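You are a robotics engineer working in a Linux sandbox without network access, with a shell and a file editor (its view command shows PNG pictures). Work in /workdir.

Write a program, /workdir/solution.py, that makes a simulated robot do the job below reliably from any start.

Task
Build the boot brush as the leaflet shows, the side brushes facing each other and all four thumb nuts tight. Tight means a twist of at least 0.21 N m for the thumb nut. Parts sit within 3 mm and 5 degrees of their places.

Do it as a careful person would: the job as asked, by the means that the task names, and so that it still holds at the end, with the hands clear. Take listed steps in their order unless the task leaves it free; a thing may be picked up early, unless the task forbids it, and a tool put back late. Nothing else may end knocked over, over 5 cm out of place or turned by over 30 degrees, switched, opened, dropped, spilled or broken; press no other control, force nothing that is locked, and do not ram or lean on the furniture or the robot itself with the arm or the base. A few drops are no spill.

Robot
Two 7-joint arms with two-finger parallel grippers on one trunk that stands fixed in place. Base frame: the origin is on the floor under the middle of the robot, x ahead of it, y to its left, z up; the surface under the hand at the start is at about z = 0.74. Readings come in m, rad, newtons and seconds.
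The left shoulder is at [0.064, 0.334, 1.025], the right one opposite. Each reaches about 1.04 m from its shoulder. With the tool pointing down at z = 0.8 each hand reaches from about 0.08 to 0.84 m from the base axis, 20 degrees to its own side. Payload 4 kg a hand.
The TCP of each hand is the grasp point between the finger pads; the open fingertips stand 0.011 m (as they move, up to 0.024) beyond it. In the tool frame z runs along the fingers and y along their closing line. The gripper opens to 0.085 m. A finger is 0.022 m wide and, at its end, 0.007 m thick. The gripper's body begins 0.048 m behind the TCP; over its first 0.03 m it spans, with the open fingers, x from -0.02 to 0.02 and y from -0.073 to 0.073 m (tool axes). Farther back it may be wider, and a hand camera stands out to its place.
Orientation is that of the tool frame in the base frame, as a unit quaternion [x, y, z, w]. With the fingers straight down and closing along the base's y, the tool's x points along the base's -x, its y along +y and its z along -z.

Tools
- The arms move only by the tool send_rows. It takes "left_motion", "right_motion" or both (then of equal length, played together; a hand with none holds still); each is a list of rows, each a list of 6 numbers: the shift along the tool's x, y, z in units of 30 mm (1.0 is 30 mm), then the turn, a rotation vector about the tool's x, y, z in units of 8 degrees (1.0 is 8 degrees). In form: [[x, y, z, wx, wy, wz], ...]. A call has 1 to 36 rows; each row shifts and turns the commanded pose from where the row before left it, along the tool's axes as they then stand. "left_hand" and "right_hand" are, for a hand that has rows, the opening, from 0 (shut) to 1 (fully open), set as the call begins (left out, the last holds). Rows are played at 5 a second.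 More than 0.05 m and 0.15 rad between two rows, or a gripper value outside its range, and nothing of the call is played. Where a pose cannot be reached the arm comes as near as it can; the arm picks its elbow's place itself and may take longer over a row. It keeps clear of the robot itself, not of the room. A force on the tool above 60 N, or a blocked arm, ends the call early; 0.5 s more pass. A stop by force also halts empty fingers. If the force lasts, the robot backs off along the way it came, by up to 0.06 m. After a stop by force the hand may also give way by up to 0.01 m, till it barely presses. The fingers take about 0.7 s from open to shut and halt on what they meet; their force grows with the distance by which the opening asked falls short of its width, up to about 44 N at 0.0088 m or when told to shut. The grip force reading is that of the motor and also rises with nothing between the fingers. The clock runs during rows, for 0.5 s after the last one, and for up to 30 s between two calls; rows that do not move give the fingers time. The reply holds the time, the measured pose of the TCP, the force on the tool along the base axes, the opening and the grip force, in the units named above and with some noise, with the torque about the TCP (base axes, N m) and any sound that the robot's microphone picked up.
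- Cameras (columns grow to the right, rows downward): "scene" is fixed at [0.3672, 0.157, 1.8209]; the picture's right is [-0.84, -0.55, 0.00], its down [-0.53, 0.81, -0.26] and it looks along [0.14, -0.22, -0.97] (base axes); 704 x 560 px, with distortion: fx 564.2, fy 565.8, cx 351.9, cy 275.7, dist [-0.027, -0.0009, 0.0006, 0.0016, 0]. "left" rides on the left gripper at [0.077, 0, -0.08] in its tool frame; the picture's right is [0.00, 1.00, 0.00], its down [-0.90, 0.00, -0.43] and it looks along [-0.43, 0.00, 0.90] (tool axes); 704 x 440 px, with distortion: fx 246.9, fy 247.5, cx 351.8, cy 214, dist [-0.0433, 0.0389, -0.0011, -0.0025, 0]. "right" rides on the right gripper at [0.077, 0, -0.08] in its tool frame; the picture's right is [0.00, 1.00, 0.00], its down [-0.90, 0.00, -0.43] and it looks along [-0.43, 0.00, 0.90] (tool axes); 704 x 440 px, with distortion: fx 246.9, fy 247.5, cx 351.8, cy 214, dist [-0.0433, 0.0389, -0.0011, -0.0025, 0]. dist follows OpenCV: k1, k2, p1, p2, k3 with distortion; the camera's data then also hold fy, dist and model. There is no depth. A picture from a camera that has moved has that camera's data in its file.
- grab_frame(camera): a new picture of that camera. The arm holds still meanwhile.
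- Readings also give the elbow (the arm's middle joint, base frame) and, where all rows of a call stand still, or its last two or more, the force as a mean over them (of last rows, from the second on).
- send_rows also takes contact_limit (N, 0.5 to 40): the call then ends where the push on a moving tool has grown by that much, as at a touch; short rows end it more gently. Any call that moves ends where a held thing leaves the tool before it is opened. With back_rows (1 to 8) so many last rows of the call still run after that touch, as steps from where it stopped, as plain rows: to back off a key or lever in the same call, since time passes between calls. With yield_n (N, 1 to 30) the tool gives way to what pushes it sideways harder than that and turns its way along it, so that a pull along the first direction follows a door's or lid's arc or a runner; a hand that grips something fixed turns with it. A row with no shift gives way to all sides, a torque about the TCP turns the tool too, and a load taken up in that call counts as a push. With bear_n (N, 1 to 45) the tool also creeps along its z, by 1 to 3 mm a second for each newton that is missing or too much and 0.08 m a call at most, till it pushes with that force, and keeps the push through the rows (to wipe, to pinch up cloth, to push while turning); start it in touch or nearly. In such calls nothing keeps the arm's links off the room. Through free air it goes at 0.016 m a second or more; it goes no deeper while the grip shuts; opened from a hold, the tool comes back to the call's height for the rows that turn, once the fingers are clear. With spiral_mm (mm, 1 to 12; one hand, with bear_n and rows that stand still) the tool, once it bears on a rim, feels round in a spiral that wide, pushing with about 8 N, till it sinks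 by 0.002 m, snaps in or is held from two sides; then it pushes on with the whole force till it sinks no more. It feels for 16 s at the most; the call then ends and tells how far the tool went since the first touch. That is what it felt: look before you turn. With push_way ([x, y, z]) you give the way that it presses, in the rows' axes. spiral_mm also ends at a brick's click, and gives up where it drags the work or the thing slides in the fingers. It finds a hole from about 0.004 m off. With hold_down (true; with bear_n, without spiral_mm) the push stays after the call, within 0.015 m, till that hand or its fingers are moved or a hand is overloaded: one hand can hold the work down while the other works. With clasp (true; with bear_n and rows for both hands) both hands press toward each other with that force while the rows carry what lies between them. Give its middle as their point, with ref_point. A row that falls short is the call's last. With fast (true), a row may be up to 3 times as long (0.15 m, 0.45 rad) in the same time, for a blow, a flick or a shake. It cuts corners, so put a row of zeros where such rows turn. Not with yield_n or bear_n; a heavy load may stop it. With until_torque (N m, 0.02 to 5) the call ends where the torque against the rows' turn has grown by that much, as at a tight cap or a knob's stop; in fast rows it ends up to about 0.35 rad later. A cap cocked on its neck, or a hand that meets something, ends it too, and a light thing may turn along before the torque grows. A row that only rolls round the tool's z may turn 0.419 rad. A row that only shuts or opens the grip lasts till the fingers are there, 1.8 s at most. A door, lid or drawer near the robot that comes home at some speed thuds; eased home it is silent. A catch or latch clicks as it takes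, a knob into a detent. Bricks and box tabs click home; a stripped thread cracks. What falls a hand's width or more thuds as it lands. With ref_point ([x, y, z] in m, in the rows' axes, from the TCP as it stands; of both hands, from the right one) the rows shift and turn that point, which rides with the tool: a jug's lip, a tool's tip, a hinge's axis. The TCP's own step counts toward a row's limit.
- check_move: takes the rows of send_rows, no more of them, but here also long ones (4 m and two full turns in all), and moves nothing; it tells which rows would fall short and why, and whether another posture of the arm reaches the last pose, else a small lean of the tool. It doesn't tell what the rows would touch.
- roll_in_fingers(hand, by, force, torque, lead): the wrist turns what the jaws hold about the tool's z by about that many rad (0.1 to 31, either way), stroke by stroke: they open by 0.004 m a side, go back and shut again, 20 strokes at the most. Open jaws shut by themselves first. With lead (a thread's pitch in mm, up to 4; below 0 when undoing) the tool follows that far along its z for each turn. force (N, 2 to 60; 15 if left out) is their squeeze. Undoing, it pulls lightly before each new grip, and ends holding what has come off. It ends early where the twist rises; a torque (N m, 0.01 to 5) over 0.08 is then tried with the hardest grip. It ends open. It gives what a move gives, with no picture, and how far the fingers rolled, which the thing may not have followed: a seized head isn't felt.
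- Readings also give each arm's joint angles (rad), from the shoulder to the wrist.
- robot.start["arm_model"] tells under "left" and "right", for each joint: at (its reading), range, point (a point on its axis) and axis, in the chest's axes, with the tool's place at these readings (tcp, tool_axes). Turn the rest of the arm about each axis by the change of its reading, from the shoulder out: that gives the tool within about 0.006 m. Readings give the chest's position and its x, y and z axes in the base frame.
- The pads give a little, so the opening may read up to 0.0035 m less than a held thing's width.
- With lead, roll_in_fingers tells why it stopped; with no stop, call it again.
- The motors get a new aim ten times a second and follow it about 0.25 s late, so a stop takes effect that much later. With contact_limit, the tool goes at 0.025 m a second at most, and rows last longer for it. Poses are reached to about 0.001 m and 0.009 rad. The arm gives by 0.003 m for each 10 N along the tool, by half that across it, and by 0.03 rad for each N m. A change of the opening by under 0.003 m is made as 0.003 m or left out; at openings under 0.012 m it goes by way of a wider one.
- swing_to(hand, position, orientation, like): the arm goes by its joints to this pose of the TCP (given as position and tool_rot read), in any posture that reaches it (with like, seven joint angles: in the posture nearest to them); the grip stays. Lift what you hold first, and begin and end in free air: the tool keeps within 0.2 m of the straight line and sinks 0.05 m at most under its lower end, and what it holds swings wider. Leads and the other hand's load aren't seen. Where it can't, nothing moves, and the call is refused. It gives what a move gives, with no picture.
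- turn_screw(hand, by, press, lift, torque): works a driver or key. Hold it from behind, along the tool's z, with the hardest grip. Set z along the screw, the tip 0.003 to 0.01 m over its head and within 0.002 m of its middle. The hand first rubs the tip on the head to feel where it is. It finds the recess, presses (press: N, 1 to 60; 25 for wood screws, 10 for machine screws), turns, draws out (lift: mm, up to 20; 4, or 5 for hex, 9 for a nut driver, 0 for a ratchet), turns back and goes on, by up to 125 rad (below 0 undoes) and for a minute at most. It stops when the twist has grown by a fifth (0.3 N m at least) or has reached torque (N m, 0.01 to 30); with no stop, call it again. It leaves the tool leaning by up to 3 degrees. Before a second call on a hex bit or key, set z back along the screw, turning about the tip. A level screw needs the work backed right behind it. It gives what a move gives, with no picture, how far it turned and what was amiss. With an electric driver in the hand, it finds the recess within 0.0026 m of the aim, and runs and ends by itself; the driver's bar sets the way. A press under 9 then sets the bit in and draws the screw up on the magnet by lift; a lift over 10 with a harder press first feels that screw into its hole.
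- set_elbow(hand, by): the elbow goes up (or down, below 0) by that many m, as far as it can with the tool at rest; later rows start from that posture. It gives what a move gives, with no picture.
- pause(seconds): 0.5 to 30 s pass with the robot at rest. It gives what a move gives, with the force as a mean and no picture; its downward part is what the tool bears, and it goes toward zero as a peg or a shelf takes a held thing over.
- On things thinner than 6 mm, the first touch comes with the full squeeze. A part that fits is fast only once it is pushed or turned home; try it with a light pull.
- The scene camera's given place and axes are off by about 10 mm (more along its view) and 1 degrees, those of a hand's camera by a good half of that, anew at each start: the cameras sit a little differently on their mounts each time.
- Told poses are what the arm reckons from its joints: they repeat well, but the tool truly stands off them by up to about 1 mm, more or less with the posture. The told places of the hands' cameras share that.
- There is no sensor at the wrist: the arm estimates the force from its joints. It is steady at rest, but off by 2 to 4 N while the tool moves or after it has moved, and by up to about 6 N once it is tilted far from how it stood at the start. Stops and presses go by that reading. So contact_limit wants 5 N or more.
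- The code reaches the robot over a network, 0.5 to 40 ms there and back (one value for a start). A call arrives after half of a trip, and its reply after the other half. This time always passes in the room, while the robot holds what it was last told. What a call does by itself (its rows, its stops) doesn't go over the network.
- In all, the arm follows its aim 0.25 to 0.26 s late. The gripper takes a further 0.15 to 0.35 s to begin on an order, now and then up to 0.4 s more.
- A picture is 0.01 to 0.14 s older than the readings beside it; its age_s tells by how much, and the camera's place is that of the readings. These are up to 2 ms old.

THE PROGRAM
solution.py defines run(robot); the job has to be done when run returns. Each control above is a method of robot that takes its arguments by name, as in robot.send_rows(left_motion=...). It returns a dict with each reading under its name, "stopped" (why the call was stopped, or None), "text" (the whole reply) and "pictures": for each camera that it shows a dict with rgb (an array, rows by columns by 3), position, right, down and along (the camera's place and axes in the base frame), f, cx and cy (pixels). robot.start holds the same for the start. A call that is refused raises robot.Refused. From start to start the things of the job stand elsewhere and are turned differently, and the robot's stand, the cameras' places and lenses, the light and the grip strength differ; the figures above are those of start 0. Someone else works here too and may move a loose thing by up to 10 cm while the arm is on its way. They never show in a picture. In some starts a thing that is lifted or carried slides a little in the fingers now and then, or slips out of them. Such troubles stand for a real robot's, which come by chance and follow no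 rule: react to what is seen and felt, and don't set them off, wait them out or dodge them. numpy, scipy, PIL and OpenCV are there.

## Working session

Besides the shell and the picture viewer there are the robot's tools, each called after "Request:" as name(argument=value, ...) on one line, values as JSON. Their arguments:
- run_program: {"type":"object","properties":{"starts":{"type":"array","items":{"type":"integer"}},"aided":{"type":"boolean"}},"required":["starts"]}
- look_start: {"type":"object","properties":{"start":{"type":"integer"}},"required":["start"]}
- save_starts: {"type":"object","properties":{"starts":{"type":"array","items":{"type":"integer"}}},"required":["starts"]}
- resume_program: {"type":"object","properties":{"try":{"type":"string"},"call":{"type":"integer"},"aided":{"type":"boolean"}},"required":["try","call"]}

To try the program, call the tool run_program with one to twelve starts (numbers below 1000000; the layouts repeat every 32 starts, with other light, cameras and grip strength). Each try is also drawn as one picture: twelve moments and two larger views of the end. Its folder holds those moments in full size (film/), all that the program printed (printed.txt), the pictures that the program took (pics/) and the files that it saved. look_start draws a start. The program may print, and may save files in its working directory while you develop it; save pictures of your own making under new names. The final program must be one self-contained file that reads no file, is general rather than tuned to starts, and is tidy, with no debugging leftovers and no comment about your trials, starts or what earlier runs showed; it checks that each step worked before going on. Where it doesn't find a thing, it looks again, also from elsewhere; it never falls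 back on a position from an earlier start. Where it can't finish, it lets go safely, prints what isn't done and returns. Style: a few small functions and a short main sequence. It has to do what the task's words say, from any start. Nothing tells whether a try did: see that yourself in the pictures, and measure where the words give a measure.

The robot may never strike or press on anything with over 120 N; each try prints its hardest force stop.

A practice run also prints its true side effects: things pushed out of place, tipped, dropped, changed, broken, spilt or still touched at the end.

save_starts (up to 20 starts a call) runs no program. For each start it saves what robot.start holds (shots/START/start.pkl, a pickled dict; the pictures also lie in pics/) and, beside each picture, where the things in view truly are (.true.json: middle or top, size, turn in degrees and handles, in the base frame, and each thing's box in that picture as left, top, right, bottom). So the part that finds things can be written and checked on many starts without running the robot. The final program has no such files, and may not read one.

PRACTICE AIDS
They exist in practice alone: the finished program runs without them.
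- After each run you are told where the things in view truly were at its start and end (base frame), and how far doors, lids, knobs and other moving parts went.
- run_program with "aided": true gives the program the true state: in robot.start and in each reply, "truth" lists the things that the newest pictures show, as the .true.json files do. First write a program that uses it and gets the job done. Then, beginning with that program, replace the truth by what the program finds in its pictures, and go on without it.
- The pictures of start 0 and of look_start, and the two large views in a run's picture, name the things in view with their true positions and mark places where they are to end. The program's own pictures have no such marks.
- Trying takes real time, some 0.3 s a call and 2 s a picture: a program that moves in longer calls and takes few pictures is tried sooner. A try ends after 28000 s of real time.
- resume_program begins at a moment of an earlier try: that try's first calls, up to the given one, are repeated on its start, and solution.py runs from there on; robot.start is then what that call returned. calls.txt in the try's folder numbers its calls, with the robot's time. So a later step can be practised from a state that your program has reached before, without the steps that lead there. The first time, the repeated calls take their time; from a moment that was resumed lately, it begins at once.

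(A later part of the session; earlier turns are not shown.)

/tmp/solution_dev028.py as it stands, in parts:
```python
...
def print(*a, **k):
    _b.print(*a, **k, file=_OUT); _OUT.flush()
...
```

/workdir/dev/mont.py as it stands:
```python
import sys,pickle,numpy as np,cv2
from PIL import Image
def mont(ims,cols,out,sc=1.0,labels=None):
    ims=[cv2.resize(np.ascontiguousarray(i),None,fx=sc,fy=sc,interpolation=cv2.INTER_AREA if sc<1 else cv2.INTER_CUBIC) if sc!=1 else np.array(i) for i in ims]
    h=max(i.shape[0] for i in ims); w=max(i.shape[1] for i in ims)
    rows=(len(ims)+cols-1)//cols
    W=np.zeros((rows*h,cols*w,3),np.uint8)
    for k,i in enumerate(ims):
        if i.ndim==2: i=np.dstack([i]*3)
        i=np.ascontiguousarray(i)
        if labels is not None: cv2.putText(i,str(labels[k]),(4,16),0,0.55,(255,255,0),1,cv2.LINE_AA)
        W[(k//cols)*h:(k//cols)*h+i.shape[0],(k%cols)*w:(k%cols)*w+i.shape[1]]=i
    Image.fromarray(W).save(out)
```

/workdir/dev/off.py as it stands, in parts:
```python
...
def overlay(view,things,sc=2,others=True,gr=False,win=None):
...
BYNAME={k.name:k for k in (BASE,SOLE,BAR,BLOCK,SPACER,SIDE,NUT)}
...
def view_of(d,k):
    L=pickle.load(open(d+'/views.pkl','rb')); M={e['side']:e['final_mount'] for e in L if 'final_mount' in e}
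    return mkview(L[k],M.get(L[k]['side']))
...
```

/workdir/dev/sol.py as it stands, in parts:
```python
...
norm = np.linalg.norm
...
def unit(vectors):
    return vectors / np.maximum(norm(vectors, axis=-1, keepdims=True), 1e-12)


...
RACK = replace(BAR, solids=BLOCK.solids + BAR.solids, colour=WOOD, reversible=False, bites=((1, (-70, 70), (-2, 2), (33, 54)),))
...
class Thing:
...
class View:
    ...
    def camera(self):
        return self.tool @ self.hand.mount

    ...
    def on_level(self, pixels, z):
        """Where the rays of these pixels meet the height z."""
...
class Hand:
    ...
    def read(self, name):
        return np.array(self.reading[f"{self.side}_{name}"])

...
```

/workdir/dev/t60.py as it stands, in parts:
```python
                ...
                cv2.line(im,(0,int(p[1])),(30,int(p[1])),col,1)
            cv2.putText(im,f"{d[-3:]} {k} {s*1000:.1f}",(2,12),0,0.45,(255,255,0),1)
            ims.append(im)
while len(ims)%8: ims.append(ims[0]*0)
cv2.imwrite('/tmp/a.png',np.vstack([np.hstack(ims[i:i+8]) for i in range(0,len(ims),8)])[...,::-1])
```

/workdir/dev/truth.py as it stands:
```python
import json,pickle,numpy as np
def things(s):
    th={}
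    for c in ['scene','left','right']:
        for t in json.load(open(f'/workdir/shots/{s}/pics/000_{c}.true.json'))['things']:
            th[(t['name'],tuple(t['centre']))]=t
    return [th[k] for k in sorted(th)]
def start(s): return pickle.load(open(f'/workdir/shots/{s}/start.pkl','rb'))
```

```bash
cd /workdir; awk '/^== 0 sole brush$/{f=1} /^== 2 sole brush$/{f=0} f' runs/030_start345/log.txt | grep -v -E "^    #.*[^a-z] *$" | cut -c1-250 | head -90; grep STOP runs/030_start345/log.txt | cut -c1-200
```

```text
== 0 sole brush
  choose_plan [v15 cpu0.2] left sole brush at [453.95 421.09 740.  ] h0.49 s0.00 lean 0/0 off [-0.    0.   26.78] w36+8 goal [567.32  50.18 753.7 ] h89.97 s0.00 cost 0.14
  observe [v16 cpu0.2] 14
  seen_at [v16 cpu0.0] True sole brush edges 0.83 [ 0. -0.  0.] [0.   0.   0.01] true-est [ 2.73  0.32 -0.5 ] yaw 1.0 tilt 0
  observe [v17 cpu0.1] 14
  seen_at [v17 cpu0.0] True sole brush edges 0.83 [0.43 0.01 0.  ] [ 0.    0.   -0.08] true-est [ 0.21  0.47 -0.5 ] yaw 1.0 tilt 0
  approach [v17 cpu1.1] left sole brush at [456.79 419.53 740.  ] h2.05 s0.00 lean 0/0 off [-0.    0.   26.78] w36+8 goal [567.32  50.18 753.7 ] h89.97 s0.00 cost 0.05 true-est [ 0.21  0.47 -0.5 ] yaw 1.0 tilt 0
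  fit_part SETBACK the sole brush slipped out of the fingers
Setback: the sole brush slipped out of the fingers.
== recover
  place_base [v18 cpu0.6] True edges 0.9 [-0.22 -0.23  0.  ] [ 0.    0.   -0.02]
  track_down sole brush [458.57 410.9  857.1 ] h-179.54 s0.00 at [458.57 410.9  876.6 ]
  locate [v22 cpu3.3] sole brush [453.31 415.67 740.  ] h2.68 s0.00 foot 0.0 upright True true-est [-0.31 -0.67 -0.5 ] yaw 3.0 tilt 0
  track_down [v22 cpu4.4] True fitted 0->0
== 0 sole brush
  choose_plan [v22 cpu0.2] left sole brush at [453.31 415.67 740.  ] h2.68 s0.00 lean 0/0 off [-0.    0.   26.78] w36+8 goal [567.1   49.95 753.7 ] h89.95 s0.00 cost 0.15
  observe [v23 cpu0.2] 14
  seen_at [v23 cpu0.0] True sole brush edges 0.85 [-0.01  0.    0.  ] [-0.  0. -0.] true-est [ 0.13  0.31 -0.5 ] yaw 3.0 tilt 0
  observe [v24 cpu0.1] 14
  seen_at [v24 cpu0.0] True sole brush edges 0.68 [ 0.03 -0.04  0.  ] [-0.    0.   -0.06] true-est [ 0.05  0.44 -0.5 ] yaw 3.0 tilt 0
  approach [v24 cpu1.0] left sole brush at [452.95 414.56 740.  ] h3.88 s0.00 lean 0/0 off [-0.    0.   26.78] w36+8 goal [567.1   49.95 753.7 ] h89.95 s0.00 cost 0.06 true-est [ 0.05  0.44 -0.5 ] yaw 3.0 tilt 0
  fit_part SETBACK the sole brush slipped out of the fingers
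Setback: the sole brush slipped out of the fingers.
== recover
  place_base [v25 cpu0.6] True edges 0.87 [ 0.01 -0.04  0.  ] [0.   0.   0.02]
  track_down sole brush [567.95  50.53 856.9 ] h90.16 s0.36 at [568.06  50.59 876.4 ]
  locate [v29 cpu3.1] sole brush [567.83  49.62 754.51] h90.11 s0.65 foot 13.9 upright False true-est [-0.98  0.55 -1.01] yaw -90.0 tilt 0
  track_down [v29 cpu4.1] True fitted 0->1
== 0 sole brush (fitted)
== 1 sole brush
  choose_plan [v29 cpu0.8] left sole brush at [810.67 326.32 740.  ] h118.08 s0.00 lean 15/15 off [-4.34 -0.   28.81] w36+8 goal None cost 0.44
  observe [v30 cpu0.1] 13
  seen_at [v30 cpu0.0] True sole brush edges 0.7 [-0.  0.  0.] [0. 0. 0.] true-est [-1.34 -1.52 -0.5 ] yaw 118.0 tilt 0
  observe [v31 cpu0.1] 13
  seen_at [v31 cpu0.0] True sole brush edges 0.75 [0.02 0.25 0.  ] [0.   0.   0.32] true-est [ 0.48 -1.24 -0.5 ] yaw 118.0 tilt 0
  approach [v31 cpu0.9] left sole brush at [808.52 327.24 740.  ] h118.65 s0.00 lean 15/15 off [ 4.34  0.   28.81] w36+8 goal None cost 0.35 true-est [ 0.48 -1.24 -0.5 ] yaw 118.0 tilt 0
  resting_pose [v31 cpu0.1] [ 460. -180.  740.] h120.00 s0.00 can_stand True
  fit_part SETBACK the sole brush slipped out of the fingers
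Setback: the sole brush slipped out of the fingers.
== recover
  place_base [v32 cpu0.6] True edges 0.88 [ 0.09 -0.02  0.  ] [0.   0.   0.01]
  track_down sole brush [767.98 307.67 973.71] h118.70 s0.40 at [768.06 307.78 993.21]
  locate [v36 cpu3.6] sole brush [823.29 341.24 758.  ] h102.60 s90.00 foot 0.0 upright False true-est [-1.32 -0.5   0.  ] yaw 103.0 tilt 93
  track_down [v36 cpu4.6] True fitted 1->1
== 1 sole brush
  choose_plan [v36 cpu0.2] left sole brush at [731.45  96.74 740.  ] h107.01 s0.00 lean 35/35 off [-24.62   0.    28.79] w36+8 goal None cost 0.92
  observe [v37 cpu0.1] 13
  seen_at [v37 cpu0.0] True sole brush edges 0.84 [-0.05 -0.    0.  ] [ 0.  0. -0.] true-est [-3.03  1.26 -0.5 ] yaw -73.0 tilt 0
  observe [v38 cpu0.1] 13
  seen_at [v38 cpu0.0] True sole brush edges 0.88 [0.25 0.92 0.  ] [ 0.    0.   -1.04] true-est [-1.06 -0.1  -0.5 ] yaw -73.0 tilt 0
  approach [v38 cpu0.7] left sole brush at [732.06  97.1  740.  ] h107.55 s0.00 lean 35/35 off [-24.62   0.    28.79] w36+8 goal None cost 0.91 true-est [-1.06 -0.1  -0.5 ] yaw -73.0 tilt 0
  resting_pose [v38 cpu0.1] [460. 380. 740.] h-60.00 s0.00 can_stand True
  observe [v39 cpu0.2] 13
  seen_at [v39 cpu0.0] True sole brush edges 0.77 [ 0. -0.  0.] [ 0.  0. -0.] true-est [-1.04 -0.42 -0.5 ] yaw -60.0 tilt 0
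== 1 sole brush
  choose_plan [v39 cpu0.1] left sole brush at [461.04 379.42 740.  ] h-59.97 s0.00 lean 0/0 off [-0.    0.   26.78] w36+8 goal [505.19  49.91 753.7 ] h89.98 s0.00 cost 0.33
  observe [v40 cpu0.1] 13
  seen_at [v40 cpu0.0] True sole brush edges 0.74 [ 0.01 -0.02  0.  ] [ 0.    0.   -0.01] true-est [ 0.62  0.5  -0.5 ] yaw -60.0 tilt 0
  observe [v41 cpu0.1] 13
  seen_at [v41 cpu0.0] True sole brush edges 0.79 [ 0. -0.  0.] [0.   0.   0.01] true-est [ 0.29  0.6  -0.5 ] yaw -60.0 tilt 0
  approach [v41 cpu0.9] left sole brush at [459.71 378.4  740.  ] h-59.49 s0.00 lean 0/0 off [-0.    0.   26.78] w36+8 goal [505.19  49.91 753.7 ] h89.98 s0.00 cost 0.18 true-est [ 0.29  0.6  -0.5 ] yaw -60.0 tilt 0
  check_load [v42 cpu0.3] sole brush slid(tool axes) [-0.2   0.05  0.58] [-0.   -0.    0.13] edges 0.93 true-est [0.   0.22 0.57] yaw -90.0 tilt 0
  refit_base [v42 cpu0.3] seat moved [ 0.19  0.05 -0.36] [-0.03  0.01  0.01] edges 0.84 0.87
  check_load [v43 cpu0.3] sole brush slid(tool axes) [-0.05 -0.06  0.18] [-0.  0.  0.] edges 0.9 true-est [-0.43  0.24  1.06] yaw -90.0 tilt 0
  refit_base [v43 cpu0.3] seat moved [ 0.15 -0.23  0.02] [-0.02 -0.02  0.  ] edges 0.79 0.83
  press_home [v43 cpu0.0] True above -0.7 aside [-0.21 -0.12]
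  seen_at [v44 cpu0.0] True sole brush edges 0.85 [0.09 0.98 0.24] [ 0.15 -0.62  1.55] true-est [ 0.54 -0.12 -0.46] yaw -90.0 tilt 0
== 1 sole brush (fitted)
    #45 t116 l 31  p[458.2 410.9 884.1] w20.0 F[-1.5 -2.   0.1] STOP stopped in row 6 (left hand): the held thing left the tool;     
    #66 t165 l 33  p[568.1  50.7 884. ] w0.0 F[-1.4 -1.9  0.6] STOP stopped in row 33 (left hand): the held thing left the tool;    
    #87 t208 l 36  p[ 766.1  311.2 1002.5] w9.6 F[ 0.4 -0.8 -1.1] STOP stopped in row 11 (left hand): the held thing left the tool;    
    #109 t261 l 15 {'contact_limit': 7} p[447.9 400.9 768.8] w36.0 F[-1.1 -0.6 -2.4] STOP stopped in row 13 (left hand): the force on the tool changed    
    #128 t297 l 11 {'contact_limit': 16} p[505.6  49.9 780.7] w36.0 F[-1.   0.8 -0.1] STOP stopped in row 11 (left hand): the force on the tool changed    
```

```bash
cd /workdir; awk '/^== 3 mud bar$/{f=1} f' runs/030_start346/log.txt | cut -c1-230 | head -50
```

```text
== 3 mud bar
  choose_plan [v31 cpu0.2] left mud bar at [714.05 220.85 740.  ] h61.83 s0.00 lean 0/0 off [-0.    0.   59.23] w4+8 goal [ 564.01 -127.02  745.7 ] h172.32 s0.00 cost 0.09
    #95 t215 l 13 {'left_hand': 1.0} p[713.8 220.1 964.5] w85.2 F[ 0.7 -1.7 -0.7]     
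  observe [v32 cpu0.2] 11
  seen_at [v32 cpu0.0] True mud bar edges 0.73 [-0.54  0.01  0.  ] [0.   0.   0.03] true-est [0.2 0.8 0. ] yaw -118.0 tilt 0
    #97 t218 l 5 {'left_hand': 0.235} p[713.8 220.  964.8] w20.4 F[ 0.5 -1.4 -0.7]     
    #98 t220 l 4 {'left_hand': 0.235} p[712.4 221.1 848.4] w20.4 F[ 2.2  0.7 -0.2]     
  observe [v33 cpu0.1] 11
  seen_at [v33 cpu0.0] True mud bar edges 0.63 [-0.01  0.    0.  ] [ 0.  0. -0.] true-est [-0.11 -0.12  0.  ] yaw -118.0 tilt 0
  approach [v33 cpu1.3] left mud bar at [713.11 221.12 740.  ] h61.66 s0.00 lean 0/0 off [-0.    0.   59.23] w4+8 goal [ 564.01 -127.02  745.7 ] h172.32 s0.00 cost 0.09 true-est [-0.11 -0.12  0.  ] yaw -118.0 tilt 0
    #100 t221 l 2  p[713.  220.6 849.6] w20.4 F[ 0.9 -1.3 -0.3]     
    #101 t224 l 3 {'contact_limit': 10} p[713.5 221.2 799.3] w20.4 F[0.7 0.  0.4]     
    #102 t226 l 5 {'left_hand': 0.0} p[713.7 221.7 798.8] w4.0 F[1.8 0.1 2.3]     
    #103 t228 l 31  p[713.2 221.7 913.2] w0.0 F[-1.1 -0.5 -0.5] STOP stopped in row 5 (left hand): the held thing left the tool;     
  fit_part SETBACK the mud bar slipped out of the fingers
Setback: the mud bar slipped out of the fingers.
== recover
    #105 t230 l 3  p[713.1 221.8 966.7] w0.0 F[ 0.3 -1.3  2. ]     
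    #106 t234 l 14  p[ 479.3  530.  1050.1] w0.0 F[-0.7  0.5  0.6]     
    #107 t240 r 27 {'right_hand': 1.0} p[546.3 -28.7 939.6] w85.2 F[ 1.8 -1.5  0.2]     
  place_base [v34 cpu0.7] True edges 0.8 [ 0.81 -0.31  0.  ] [ 0.    0.   -0.12]
  track_down mud bar [712.77 221.04 854.5 ] h-118.15 s0.16 at [712.85 221.02 885.5 ]
    #109 t247 r 27  p[ 481.4 -529.4 1051.2] w85.2 F[ 0.3  0.1 -0.2]     
    #110 t253 l 24 {'left_hand': 1.0} p[687.2 206.5 926.4] w84.8 F[0.9 0.4 1.9]     
    #112 t257 l 15 {'left_hand': 1.0} p[724.3 192.9 965.9] w84.8 F[ 1.5 -0.1  0.4]     
    #114 t261 l 15 {'left_hand': 1.0} p[ 715.6  235.3 1014.1] w84.8 F[1.2 0.2 0.6]     
    #116 t264 l 15 {'left_hand': 1.0} p[704.6 249.6 966.3] w84.8 F[ 0.4 -1.1  0.3]     
  locate [v38 cpu8.1] None
  track_down [v38 cpu9.1] False fitted 3->3
    #118 t277 l 17 {'left_hand': 1.0} p[ 499.8  300.9 1029.5] w84.8 F[ 0.3 -1.1  2.4]     
  observe [v39 cpu0.1] 11
    #120 t280 l 9 {'left_hand': 1.0} p[ 701.   300.6 1031. ] w84.8 F[0.7 0.2 0. ]     
  observe [v40 cpu0.1] 11
    #122 t283 l 12  p[ 478.4  529.6 1048.8] w84.8 F[ 2.3 -1.3  1.2]     
    #123 t285 r 10 {'right_hand': 1.0} p[ 501.5 -300.1 1029. ] w85.2 F[ 0.3 -1.3  0.6]     
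  observe [v41 cpu0.4] 11
    #125 t288 r 9 {'right_hand': 1.0} p[ 700.2 -298.8 1032.1] w85.2 F[ 1.8 -1.2 -0.7]     
  observe [v42 cpu0.3] 11
    #127 t292 r 12  p[ 479.5 -530.6 1048.8] w85.2 F[1.4 0.  0. ]     
    #128 t296 l 17 {'left_hand': 1.0} p[ 449.3   49.3 1028.6] w84.8 F[2.5 0.8 1.8]     
  observe [v43 cpu0.2] 11
    #130 t298 l 8 {'left_hand': 1.0} p[ 620.1   50.  1031.3] w84.8 F[0.4 0.9 2.1]     
  observe [v44 cpu0.1] 11
    #132 t303 l 17  p[ 481.2  530.8 1049.5] w84.8 F[0.9 0.5 0.1]     
    #133 t306 r 17 {'right_hand': 1.0} p[ 450.   -49.8 1029.4] w85.2 F[ 1.9 -0.6  0.1]     
  observe [v45 cpu0.2] 11
    #135 t309 r 8 {'right_hand': 1.0} p[ 620.6  -50.  1030.1] w85.2 F[ 1.1 -0.6 -0.4]     
  observe [v46 cpu0.2] 11
    #137 t313 r 17  p[ 479.2 -530.2 1050.5] w85.2 F[ 1.8 -0.3  0.5]     
    #138 t315 l 5 {'left_hand': 1.0} p[ 420.4  549.1 1030.3] w84.8 F[ 1.5 -0.2  0. ]     
```

```bash
cd /workdir; awk '/^== 2 sole brush$/{f=1} f' runs/030_start347/log.txt | cut -c1-230 | head -44
```

```text
== 2 sole brush
  choose_plan [v25 cpu0.1] right sole brush at [824.93  75.17 740.  ] h42.00 s0.00 lean 35/35 off [-9.62 -0.   28.79] w36+8 goal None cost 0.58
    #75 t177 l 17  p[ 479.4  529.8 1050.4] w44.3 F[-2.   0.2  0.1]     
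    #76 t183 r 23 {'right_hand': 1.0} p[815.8  70.3 884.2] w85.3 F[ 0.9 -0.4 -1.5]     
  observe [v26 cpu0.2] 12
  seen_at [v26 cpu0.0] True sole brush edges 0.74 [-0.03 -0.01  0.  ] [0.   0.   0.05] true-est [ 0.21 -1.04 -0.5 ] yaw -138.0 tilt 0
    #78 t185 r 5 {'right_hand': 0.612} p[815.8  70.2 884.3] w52.1 F[ 0.8 -0.3 -1.6]     
    #79 t186 r 3 {'right_hand': 0.612} p[816.   68.8 819.3] w52.1 F[ 0.1 -1.   0.4]     
  observe [v27 cpu0.1] 12
  seen_at [v27 cpu0.0] False sole brush edges 0.0 [0. 0. 0.] [0. 0. 0.] true-est [ 0.21 -1.04 -0.5 ] yaw -138.0 tilt 0
  approach SETBACK the sole brush is not where it should be
  fit_part SETBACK the sole brush is not where it should be
Setback: the sole brush is not where it should be.
== recover
    #81 t188 r 3  p[816.1  69.4 882.1] w52.1 F[ 0.1 -1.9  0.2]     
    #82 t193 r 23  p[ 481.  -530.4 1051.7] w52.1 F[ 0.9 -0.5 -0.5]     
    #83 t200 l 27 {'left_hand': 1.0} p[566.6  43.6 937.8] w84.8 F[-2.  -0.2  1.2]     
  place_base [v28 cpu0.6] True edges 0.78 [0.11 0.37 0.  ] [0.   0.   0.11]
  track_down sole brush [823.79  75.04 740.  ] h41.72 s0.00 at [823.79  75.04 759.5 ]
    #85 t203 l 7 {'left_hand': 1.0} p[694.   99.9 917.5] w84.8 F[-2.  -0.6 -0.6]     
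    #87 t206 l 15 {'left_hand': 1.0} p[714.3  84.8 918. ] w84.8 F[-1.9 -0.7 -0.1]     
    #89 t210 l 15 {'left_hand': 1.0} p[726.7 122.7 918.1] w84.8 F[-0.9 -1.   1.3]     
    #91 t214 l 15 {'left_hand': 1.0} p[718.7 139.2 918.4] w84.8 F[-0.7 -1.3  0.4]     
  locate [v32 cpu3.8] sole brush [824.42  74.43 740.  ] h42.04 s0.00 foot 0.0 upright True true-est [-0.42 -0.43 -0.5 ] yaw -138.0 tilt 0
  track_down [v32 cpu4.8] True fitted 2->2
== 2 sole brush
  choose_plan [v32 cpu0.1] right sole brush at [824.42  74.43 740.  ] h42.04 s0.00 lean 35/35 off [-9.62 -0.   28.79] w36+8 goal None cost 0.58
    #93 t222 l 17  p[ 481.5  529.7 1051.5] w84.8 F[-1.9 -1.9  1.1]     
    #94 t228 r 23 {'right_hand': 1.0} p[820.6  66.4 884.6] w85.3 F[ 1.  -0.8 -0.5]     
    #95 t229 r 2 {'right_hand': 1.0} p[817.4  68.1 882.9] w85.3 F[ 0.8 -1.3 -0.3]     
  observe [v33 cpu0.2] 12
  seen_at [v33 cpu0.0] True sole brush edges 0.71 [-0.06  0.05  0.  ] [-0.   0.   0.2] true-est [ 0.29 -1.06 -0.5 ] yaw -138.0 tilt 0
    #97 t232 r 5 {'right_hand': 0.612} p[817.5  68.  882.7] w52.1 F[ 0.8 -1.3 -0.3]     
    #98 t233 r 3 {'right_hand': 0.612} p[816.3  68.5 818.8] w52.1 F[ 0.  -1.8 -0.4]     
  observe [v34 cpu0.1] 12
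  seen_at [v34 cpu0.0] False sole brush edges 0.0 [0. 0. 0.] [-0. -0.  0.] true-est [ 0.29 -1.06 -0.5 ] yaw -138.0 tilt 0
  approach SETBACK the sole brush is not where it should be
  fit_part SETBACK the sole brush is not where it should be
Setback: the sole brush is not where it should be.
== recover
    #100 t234 r 3  p[815.6  69.  883.2] w52.1 F[-0.2 -0.2  0.6]     
    #101 t239 r 23  p[ 478.6 -528.9 1051.6] w52.1 F[ 0.1 -0.7 -0.7]     
    #102 t245 l 27 {'left_hand': 1.0} p[566.4  44.2 940.5] w84.8 F[-2.4  0.2  0.8]     
  place_base [v35 cpu0.6] True edges 0.79 [0.1  0.19 0.  ] [ 0.  0. -0.]
```

```bash
cd /workdir; for s in 340 348 349; do echo "-- $s"; grep -E "^(==|Setback)|choose_plan|seen_at.*False|GONE|NEW|MOVED|locate|resting_pose|check_load.*(SETBACK|side)" runs/030_start$s/log.txt | cut -c1-210 | awk '/^Setback/{c=4} {buf[NR]=$0} /^Setback/{for(i=NR-4;i<NR;i++) if(i>last) print buf[i]} c>0{print; c--; last=NR}' ; done
```

```text
-- 340
== 1 sole brush (fitted)
== 2 sole brush
  choose_plan [v26 cpu0.7] right sole brush at [720.22  30.73 740.  ] h92.45 s0.00 lean 45/45 off [-11.86  -0.    27.59] w36+8 goal None cost 2.77
  seen_at [v28 cpu0.0] False sole brush edges 0.0 [0. 0. 0.] [ 0.  0. -0.] true-est [ 0.75 -3.16 -0.5 ] yaw 94.0 tilt 0
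Setback: the sole brush is not where it should be.
== recover
  locate [v33 cpu4.1] sole brush [721.97  30.6  740.  ] h94.73 s0.00 foot 0.0 upright True true-est [ 0.03 -0.6  -0.5 ] yaw 94.0 tilt 0
== 2 sole brush
  choose_plan [v33 cpu0.3] right sole brush at [721.97  30.6  740.  ] h94.73 s0.00 lean 45/45 off [-11.86  -0.    27.59] w36+8 goal None cost 3.27
  seen_at [v35 cpu0.0] False sole brush edges 0.0 [0. 0. 0.] [ 0.  0. -0.] true-est [ 1.07 -1.79 -0.5 ] yaw 94.0 tilt 0
Setback: the sole brush is not where it should be.
== recover
  locate [v40 cpu3.4] sole brush [721.39  30.66 740.  ] h94.41 s0.00 foot 0.0 upright True true-est [ 0.61 -0.66 -0.5 ] yaw 94.0 tilt 0
== 2 sole brush
  choose_plan [v40 cpu0.3] right sole brush at [721.39  30.66 740.  ] h94.41 s0.00 lean 55/55 off [-13.74  -0.    25.65] w36+8 goal None cost 3.15
Setback: the fingers missed the sole brush.
== recover
  locate [v47 cpu3.9] sole brush [720.87  30.62 740.  ] h93.75 s0.00 foot 0.0 upright True true-est [ 0.13 -0.62 -0.5 ] yaw 94.0 tilt 0
== 2 sole brush
  choose_plan [v47 cpu0.3] right sole brush at [720.87  30.62 740.  ] h93.75 s0.00 lean 45/45 off [-26.86  -0.    27.59] w36+8 goal None cost 2.92
  seen_at [v49 cpu0.0] False sole brush edges 0.0 [0. 0. 0.] [ 0.  0. -0.] true-est [ 0.32 -2.36 -0.5 ] yaw 94.0 tilt 0
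Setback: the sole brush is not where it should be.
== recover
  locate [v54 cpu3.7] sole brush [720.8   30.78 740.  ] h93.38 s0.00 foot 0.0 upright True true-est [ 0.2  -0.78 -0.5 ] yaw 94.0 tilt 0
== 2 sole brush
  choose_plan [v54 cpu0.3] right sole brush at [720.8   30.78 740.  ] h93.38 s0.00 lean 45/45 off [-11.86  -0.    27.59] w36+8 goal None cost 2.77
  seen_at [v56 cpu0.0] False sole brush edges 0.0 [-0. -0.  0.] [ 0.  0. -0.] true-est [ 0.33 -1.45 -0.5 ] yaw 94.0 tilt 0
Setback: the sole brush is not where it should be.
== recover
  locate [v61 cpu3.3] sole brush [720.95  30.33 740.  ] h94.11 s0.00 foot 0.0 upright True true-est [ 0.05 -0.33 -0.5 ] yaw 94.0 tilt 0
== 2 sole brush
  check_load [v98 cpu0.5] side brush slid(tool axes) [0.01 0.01 0.02] [-0.   -0.03 -0.01] edges 0.95 true-est [ 0.72  0.23 -0.07] yaw 91.0 tilt 0
== 8 side brush (fitted)
== 9 side brush
  choose_plan [v99 cpu0.1] left side brush at [ 555.23 -175.73  740.  ] h-178.05 s0.00 lean 45/45 off [ 9.64 14.5  40.37] w55+8 goal [554.25  86.53 788.7 ] h-178.85 s0.00 cost 3.50
Setback: the fingers missed the side brush.
== recover
  locate [v106 cpu4.9] side brush [ 554.68 -175.71  740.  ] h-167.83 s0.00 foot 0.0 upright True true-est [ 0.26 -0.12  0.  ] yaw -78.0 tilt 6
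== 9 side brush
  choose_plan [v106 cpu0.0] left side brush at [ 554.68 -175.71  740.  ] h-167.83 s0.00 lean 45/45 off [ 9.64 14.5  40.37] w55+8 goal [554.28  86.64 788.7 ] h-178.85 s0.00 cost 2.67
  check_load SETBACK the side brush does not sit in the fingers as it should
Setback: the side brush does not sit in the fingers as it should.
== recover
  resting_pose [v109 cpu0.1] [467.44 247.25 740.  ] h-120.00 s0.00 can_stand True
== 9 side brush
-- 348
== 4 spacer (fitted)
== 5 spacer
  choose_plan [v40 cpu0.4] left spacer at [575.69 -97.96 740.  ] h0.00 s0.00 lean 0/0 off [-0.    0.   46.97] w22+8 goal [563.85 158.59 753.7 ] h138.73 s0.00 cost 0.15
  observe [v42 cpu0.1] 10 GONE spacer [576.34 -97.76 740.  ] h0.02 s0.00 NEW spacer [ 540.72 -137.55  740.  ] h0.00 s0.00
Setback: the spacer is not where it should be.
== recover
== 5 spacer
  choose_plan [v43 cpu0.3] left spacer at [ 540.72 -137.55  740.  ] h0.00 s0.00 lean 0/0 off [-0.    0.   46.97] w22+8 goal [563.41 158.5  753.7 ] h78.77 s0.00 cost 0.24
-- 349
== 1 sole brush (fitted)
== 2 sole brush
  choose_plan [v25 cpu0.1] left sole brush at [512.89 325.73 740.  ] h-11.17 s0.00 lean 0/0 off [-0.    0.   26.78] w36+8 goal [ 611.06 -127.57  753.7 ] h79.29 s0.00 cost 0.45
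  observe [v27 cpu0.2] 12 GONE sole brush [513.07 323.6  740.  ] h-8.94 s0.00 NEW sole brush [482.19 272.18 740.  ] h172.35 s0.00
Setback: the sole brush is not where it should be.
== recover
== 2 sole brush
  choose_plan [v28 cpu0.1] left sole brush at [482.19 272.18 740.  ] h172.35 s0.00 lean 0/0 off [-0.    0.   26.78] w36+8 goal [ 610.74 -127.54  753.7 ] h79.31 s0.00 cost 0.45
```

```bash
cd /workdir/dev; cat > t63.py <<'EOF'
from off import *
import re
ims=[]
for d in sorted(glob.glob('/workdir/runs/030*')):
    ks=[int(m) for m in re.findall(r'seen_at \[v(\d+) [^\]]*\] False',open(d+'/log.txt').read())][:(1 if d.endswith('347') else 6)]
    for k in ks:
        v=view_of(d,k); s=v.e['shows']; kind=RACK if s['kind']=='rack' else BYNAME[s['kind']]
        im=overlay(v,[Thing(kind,s['pose'])],sc=1); cv2.putText(im,f"{d[-3:]} {k}",(2,20),0,0.7,(255,255,0),2); ims.append(cv2.resize(im,None,fx=.75,fy=.75,interpolation=cv2.INTER_AREA))
while len(ims)%3: ims.append(ims[0]*0)
cv2.imwrite('/tmp/a.png',np.vstack([np.hstack(ims[i:i+3]) for i in range(0,len(ims),3)])[...,::-1])
EOF
python3 t63.py
```

```text
(no output)
```

View /tmp/a.png

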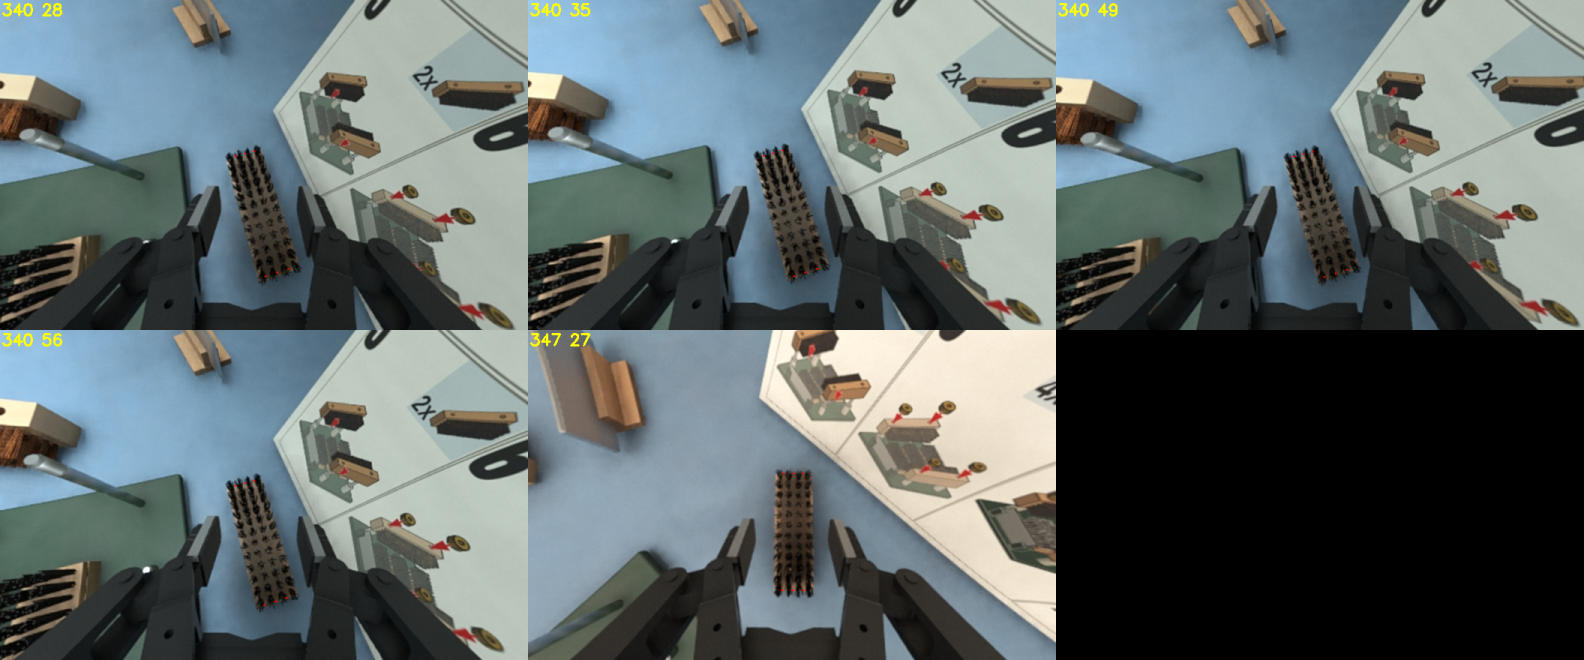

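```bash
cd /workdir; grep -B9 -A3 "Setback: the fingers missed" runs/030_start340/log.txt | cut -c1-250;  grep -B12 -A12 "^Setback: the side brush does not sit" runs/030_start340/log.txt | cut -c1-250; grep -A17 "  survey " runs/030_start340/log.txt | cut -c1-100; grep -E "choose_plan.*(sole|side)" runs/030_start340/log.txt | cut -c1-200 | tail -8
```

```text
    #120 t287 r 5 {'right_hand': 0.612} p[ 718.9   18.1 1023.7] w51.9 F[0.1 0.7 1.5]     
    #121 t289 r 7 {'right_hand': 0.612} p[717.1  17.  815.1] w51.9 F[-0.9  1.4  1.7]     
  observe [v42 cpu0.1] 12
  seen_at [v42 cpu0.0] True sole brush edges 0.67 [-0.01 -0.03  0.  ] [ 0.    0.   -0.03] true-est [-0.26  0.36 -0.5 ] yaw 94.0 tilt 0
  approach [v42 cpu0.7] right sole brush at [722.26  29.64 740.  ] h93.14 s0.00 lean 55/55 off [-13.74  -0.    25.65] w36+8 goal None cost 3.11 true-est [-0.26  0.36 -0.5 ] yaw 94.0 tilt 0
    #123 t290 r 2  p[720.1  15.8 816.7] w51.9 F[-1.5  1.5  1.1]     
    #124 t293 r 3 {'contact_limit': 10} p[721.9  15.5 774.1] w52.5 F[-1.9  0.6  1.9] STOP stopped in row 3 (right hand): the force on the tool changed    
    #125 t294 r 3  p[719.6  16.4 816.2] w52.5 F[-1.   1.1 -0.5]     
  fit_part SETBACK the fingers missed the sole brush
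Setback: the fingers missed the sole brush.
== recover
    #126 t296 r 7  p[ 719.1   16.2 1022.8] w51.9 F[-0.3  0.8  1.4]     
    #127 t302 r 23 {'right_hand': 1.0} p[514.9 -12.8 938.6] w85.2 F[ 1.1 -0.3  0.7]     
--
  observe [v101 cpu0.2] 6
  seen_at [v101 cpu0.0] True side brush edges 0.97 [-0. -0.  0.] [0. 0. 0.] true-est [0.21 0.57 0.  ] yaw -88.0 tilt 0
  approach [v101 cpu1.0] left side brush at [ 555.32 -176.08  740.  ] h-178.14 s0.00 lean 45/45 off [ 9.64 14.5  40.37] w55+8 goal [554.25  86.53 788.7 ] h-178.85 s0.00 cost 3.35 true-est [0.21 0.57 0.  ] yaw -88.0 tilt 0
    #334 t754 l 2  p[ 546.4 -193.   830.6] w70.8 F[-1.7 -1.2  1. ]     
    #335 t757 l 3 {'contact_limit': 10} p[ 546.7 -193.7  779.9] w70.8 F[-2.7 -1.5  0.5]     
    #336 t759 l 5 {'left_hand': 0.0} p[ 546.7 -194.2  781.9] w57.6 F[-3.  -1.1  2.6]     
    #337 t761 l 5 {'left_hand': 0.866} p[ 546.8 -194.4  780. ] w74.1 F[-2.3 -2.1 -0.1]     
    #338 t762 l 3  p[ 546.7 -193.1  830.7] w74.1 F[-1.3 -2.  -0.3]     
  fit_part SETBACK the fingers missed the side brush
Setback: the fingers missed the side brush.
== recover
    #339 t763 l 3  p[ 545.9 -193.2  881.8] w74.1 F[-1.5 -1.6 -1.2]     
    #340 t770 l 31  p[ 476.9  530.7 1048.4] w74.1 F[-1.6 -1.8 -0.7]     
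  seen_at [v107 cpu0.0] True side brush edges 0.63 [-1.14  1.93  0.  ] [-0.   -0.   -0.08] true-est [-1.24  1.54  0.  ] yaw -78.0 tilt 6
    #354 t810 l 5 {'left_hand': 0.835} p[ 550.8 -192.8  879.4] w70.8 F[-2.7 -0.2  0.8]     
    #355 t812 l 8 {'left_hand': 0.835} p[ 536.4 -197.6  830.4] w70.8 F[-2.2 -0.2  1.5]     
  observe [v108 cpu0.2] 6
  seen_at [v108 cpu0.0] True side brush edges 0.77 [-0.   -0.01  0.  ] [ 0.    0.   -0.01] true-est [-0.93  1.89  0.  ] yaw -78.0 tilt 6
  approach [v108 cpu0.9] left side brush at [ 555.86 -177.72  740.  ] h-167.78 s0.00 lean 15/15 off [23.53 14.5  40.78] w55+8 goal [554.28  86.64 788.7 ] h-178.85 s0.00 cost 1.96 true-est [-0.93  1.89  0.  ] yaw -78.0 tilt 6
    #357 t814 l 2  p[ 535.6 -196.9  830.8] w70.8 F[-1.2 -0.5  0.9]     
    #358 t816 l 3 {'contact_limit': 10} p[ 536.6 -197.1  780.5] w70.8 F[-0.4 -1.   0. ]     
    #359 t818 l 5 {'left_hand': 0.0} p[ 536.3 -197.4  781.8] w56.1 F[-1.1 -1.  -0.2]     
    #360 t824 l 23  p[531.   71.2 910.1] w55.2 F[-0.4 -2.  -1.5]     
  check_load SETBACK the side brush does not sit in the fingers as it should
  fit_part SETBACK the side brush does not sit in the fingers as it should
Setback: the side brush does not sit in the fingers as it should.
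== recover
    #362 t825 l 2  p[531.   71.4 929.8] w55.2 F[-1.1  0.  -1.2]     
  resting_pose [v109 cpu0.1] [467.44 247.25 740.  ] h-120.00 s0.00 can_stand True
    #363 t829 l 16  p[467.7 220.9 811.9] w55.2 F[ 0.  -0.6 -0.5]     
    #364 t832 l 15 {'contact_limit': 7} p[468.8 218.8 782.2] w55.2 F[1.1 0.1 1.2] STOP stopped in row 13 (left hand): the force on the tool changed    
    #366 t836 l 5 {'left_hand': 0.744} p[469.3 219.6 782.1] w63.6 F[ 1.  -0.2  0. ]     
    #367 t838 l 7  p[468.9 219.6 831.8] w63.6 F[ 0.4 -1.3 -1.5]     
    #368 t839 l 3  p[469.4 220.2 883.1] w63.6 F[-0.2 -0.4 -1.6]     
  observe [v110 cpu0.1] 6
  seen_at [v110 cpu0.0] True side brush edges 0.97 [-0.  0.  0.] [ 0.  0. -0.] true-est [-0.12 -0.    0.  ] yaw -30.0 tilt 0
    #370 t844 l 22  p[ 479.1  531.  1049.3] w63.6 F[-0.5 -1.6 -0.3]     
    #371 t850 r 27 {'right_hand': 1.0} p[515.8 -11.5 940. ] w85.2 F[-0.6 -1.3  0. ]     
  survey [v15 cpu30.6] 
      base [563.86 -13.62 740.  ] h1.23 s0.00
      side brush [455.81 213.37 741.41] h165.84 s6.00
      side brush [ 554.72 -175.73  740.  ] h-178.18 s0.00
      sole brush [512.81 323.31 740.  ] h71.70 s0.00
      sole brush [605.2  318.84 740.  ] h80.10 s0.00
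      sole brush [720.22  30.73 740.  ] h92.45 s0.00
      mud bar [697.98 310.86 740.  ] h106.03 s0.00
      thumb nut [ 580.89 -494.29  740.  ] h0.00 s0.00
      thumb nut [ 667.46 -332.18  740.  ] h0.00 s0.00
      thumb nut [ 589.28 -267.41  740.  ] h0.00 s0.00
      thumb nut [ 694.53 -134.44  740.  ] h0.00 s0.00
      spacer [384.61  81.97 740.  ] h0.00 s0.00
      spacer [ 479.01 -333.14  740.  ] h0.00 s0.00
      spacer [ 611.32 -342.13  740.  ] h0.00 s0.00
      spacer [ 706.2  -191.98  740.  ] h0.00 s0.00 missing [] foreign 25914
  draw_base_near [v15 cpu0.1] [563.86 -13.62 740.  ] h1.23 s0.00
== 0 sole brush
  choose_plan [v47 cpu0.3] right sole brush at [720.87  30.62 740.  ] h93.75 s0.00 lean 45/45 off [-26.86  -0.    27.59] w36+8 goal None cost 2.92
  choose_plan [v54 cpu0.3] right sole brush at [720.8   30.78 740.  ] h93.38 s0.00 lean 45/45 off [-11.86  -0.    27.59] w36+8 goal None cost 2.77
  choose_plan [v61 cpu0.3] right sole brush at [720.95  30.33 740.  ] h94.11 s0.00 lean 45/45 off [-26.86  -0.    27.59] w36+8 goal None cost 2.92
  choose_plan [v64 cpu0.1] left sole brush at [557.24 299.89 740.  ] h91.01 s0.00 lean 0/0 off [-0.    0.   26.78] w36+8 goal [624.87 -12.17 753.7 ] h91.15 s0.00 cost 0.28
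  choose_plan [v94 cpu0.1] right side brush at [455.35 212.24 741.41] h165.56 s6.00 lean 0/6 off [ 0.   14.5  38.64] w55+8 goal [ 558.18 -113.35  788.7 ] h1.07 s0.00 cost 0.14
  choose_plan [v99 cpu0.1] left side brush at [ 555.23 -175.73  740.  ] h-178.05 s0.00 lean 45/45 off [ 9.64 14.5  40.37] w55+8 goal [554.25  86.53 788.7 ] h-178.85 s0.00 cost 3.50
  choose_plan [v106 cpu0.0] left side brush at [ 554.68 -175.71  740.  ] h-167.83 s0.00 lean 45/45 off [ 9.64 14.5  40.37] w55+8 goal [554.28  86.64 788.7 ] h-178.85 s0.00 cost 2.67
  choose_plan [v111 cpu0.1] left side brush at [468.61 247.33 740.  ] h-120.38 s0.00 lean 0/0 off [-0.   14.5  38.64] w55+8 goal [554.22  86.71 788.7 ] h-178.86 s0.00 cost 0.08
```

```bash
cd /workdir/dev; cat > t64.py <<'EOF'
from off import *
d='/workdir/runs/030_start346'
ims=[cv2.resize(view_of(d,k).rgb.astype(np.uint8),None,fx=.75,fy=.75,interpolation=cv2.INTER_AREA) for k in (35,36,37,38)]
d='/workdir/runs/030_start340'
ims+=[cv2.resize(view_of(d,k).rgb.astype(np.uint8),None,fx=.75,fy=.75,interpolation=cv2.INTER_AREA) for k in (1,3)]
cv2.imwrite('/tmp/a.png',np.vstack([np.hstack(ims[i:i+3]) for i in range(0,len(ims),3)])[...,::-1])
# leaflet plane from matched features
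vs=[view_of(d,k) for k in range(16)]
sift=cv2.SIFT_create(3000); F=[sift.detectAndCompute(cv2.cvtColor(v.rgb.astype(np.uint8),cv2.COLOR_RGB2GRAY),None) for v in vs]
P=[]
for a in range(16):
  for b in range(a):
    ea,eb=vs[a].camera[:3,3],vs[b].camera[:3,3]
    if norm(ea-eb)<0.08: continue
    for m,n in cv2.BFMatcher().knnMatch(F[a][1],F[b][1],k=2):
        if m.distance<0.7*n.distance:
            ra=unit(vs[a].on_level([F[a][0][m.queryIdx].pt],0.5)[0]-ea); rb=unit(vs[b].on_level([F[b][0][m.trainIdx].pt],0.5)[0]-eb)
            t=np.linalg.lstsq(np.c_[ra,-rb],eb-ea,rcond=None)[0]; pa,pb=ea+t[0]*ra,eb+t[1]*rb
            if norm(pa-pb)<0.001 and t.min()>0.05 and pa[0]>0.76 and abs(pa[1])<0.2 and pa[0]<1.05: P.append(pa)
P=np.array(P); print(len(P))
for x in np.arange(0.76,1.06,0.02):
    q=P[(P[:,0]>=x)&(P[:,0]<x+0.02)]
    if len(q): print('%.2f'%x,len(q),np.round(np.percentile(q[:,2],[10,50,90]),3))
EOF
python3 t64.py
```

```text
46
0.78 11 [0.763 0.781 0.786]
0.80 13 [0.769 0.783 0.805]
0.82 17 [0.762 0.79  0.802]
0.84 3 [0.792 0.796 0.804]
0.94 2 [0.642 0.644 0.646]
```

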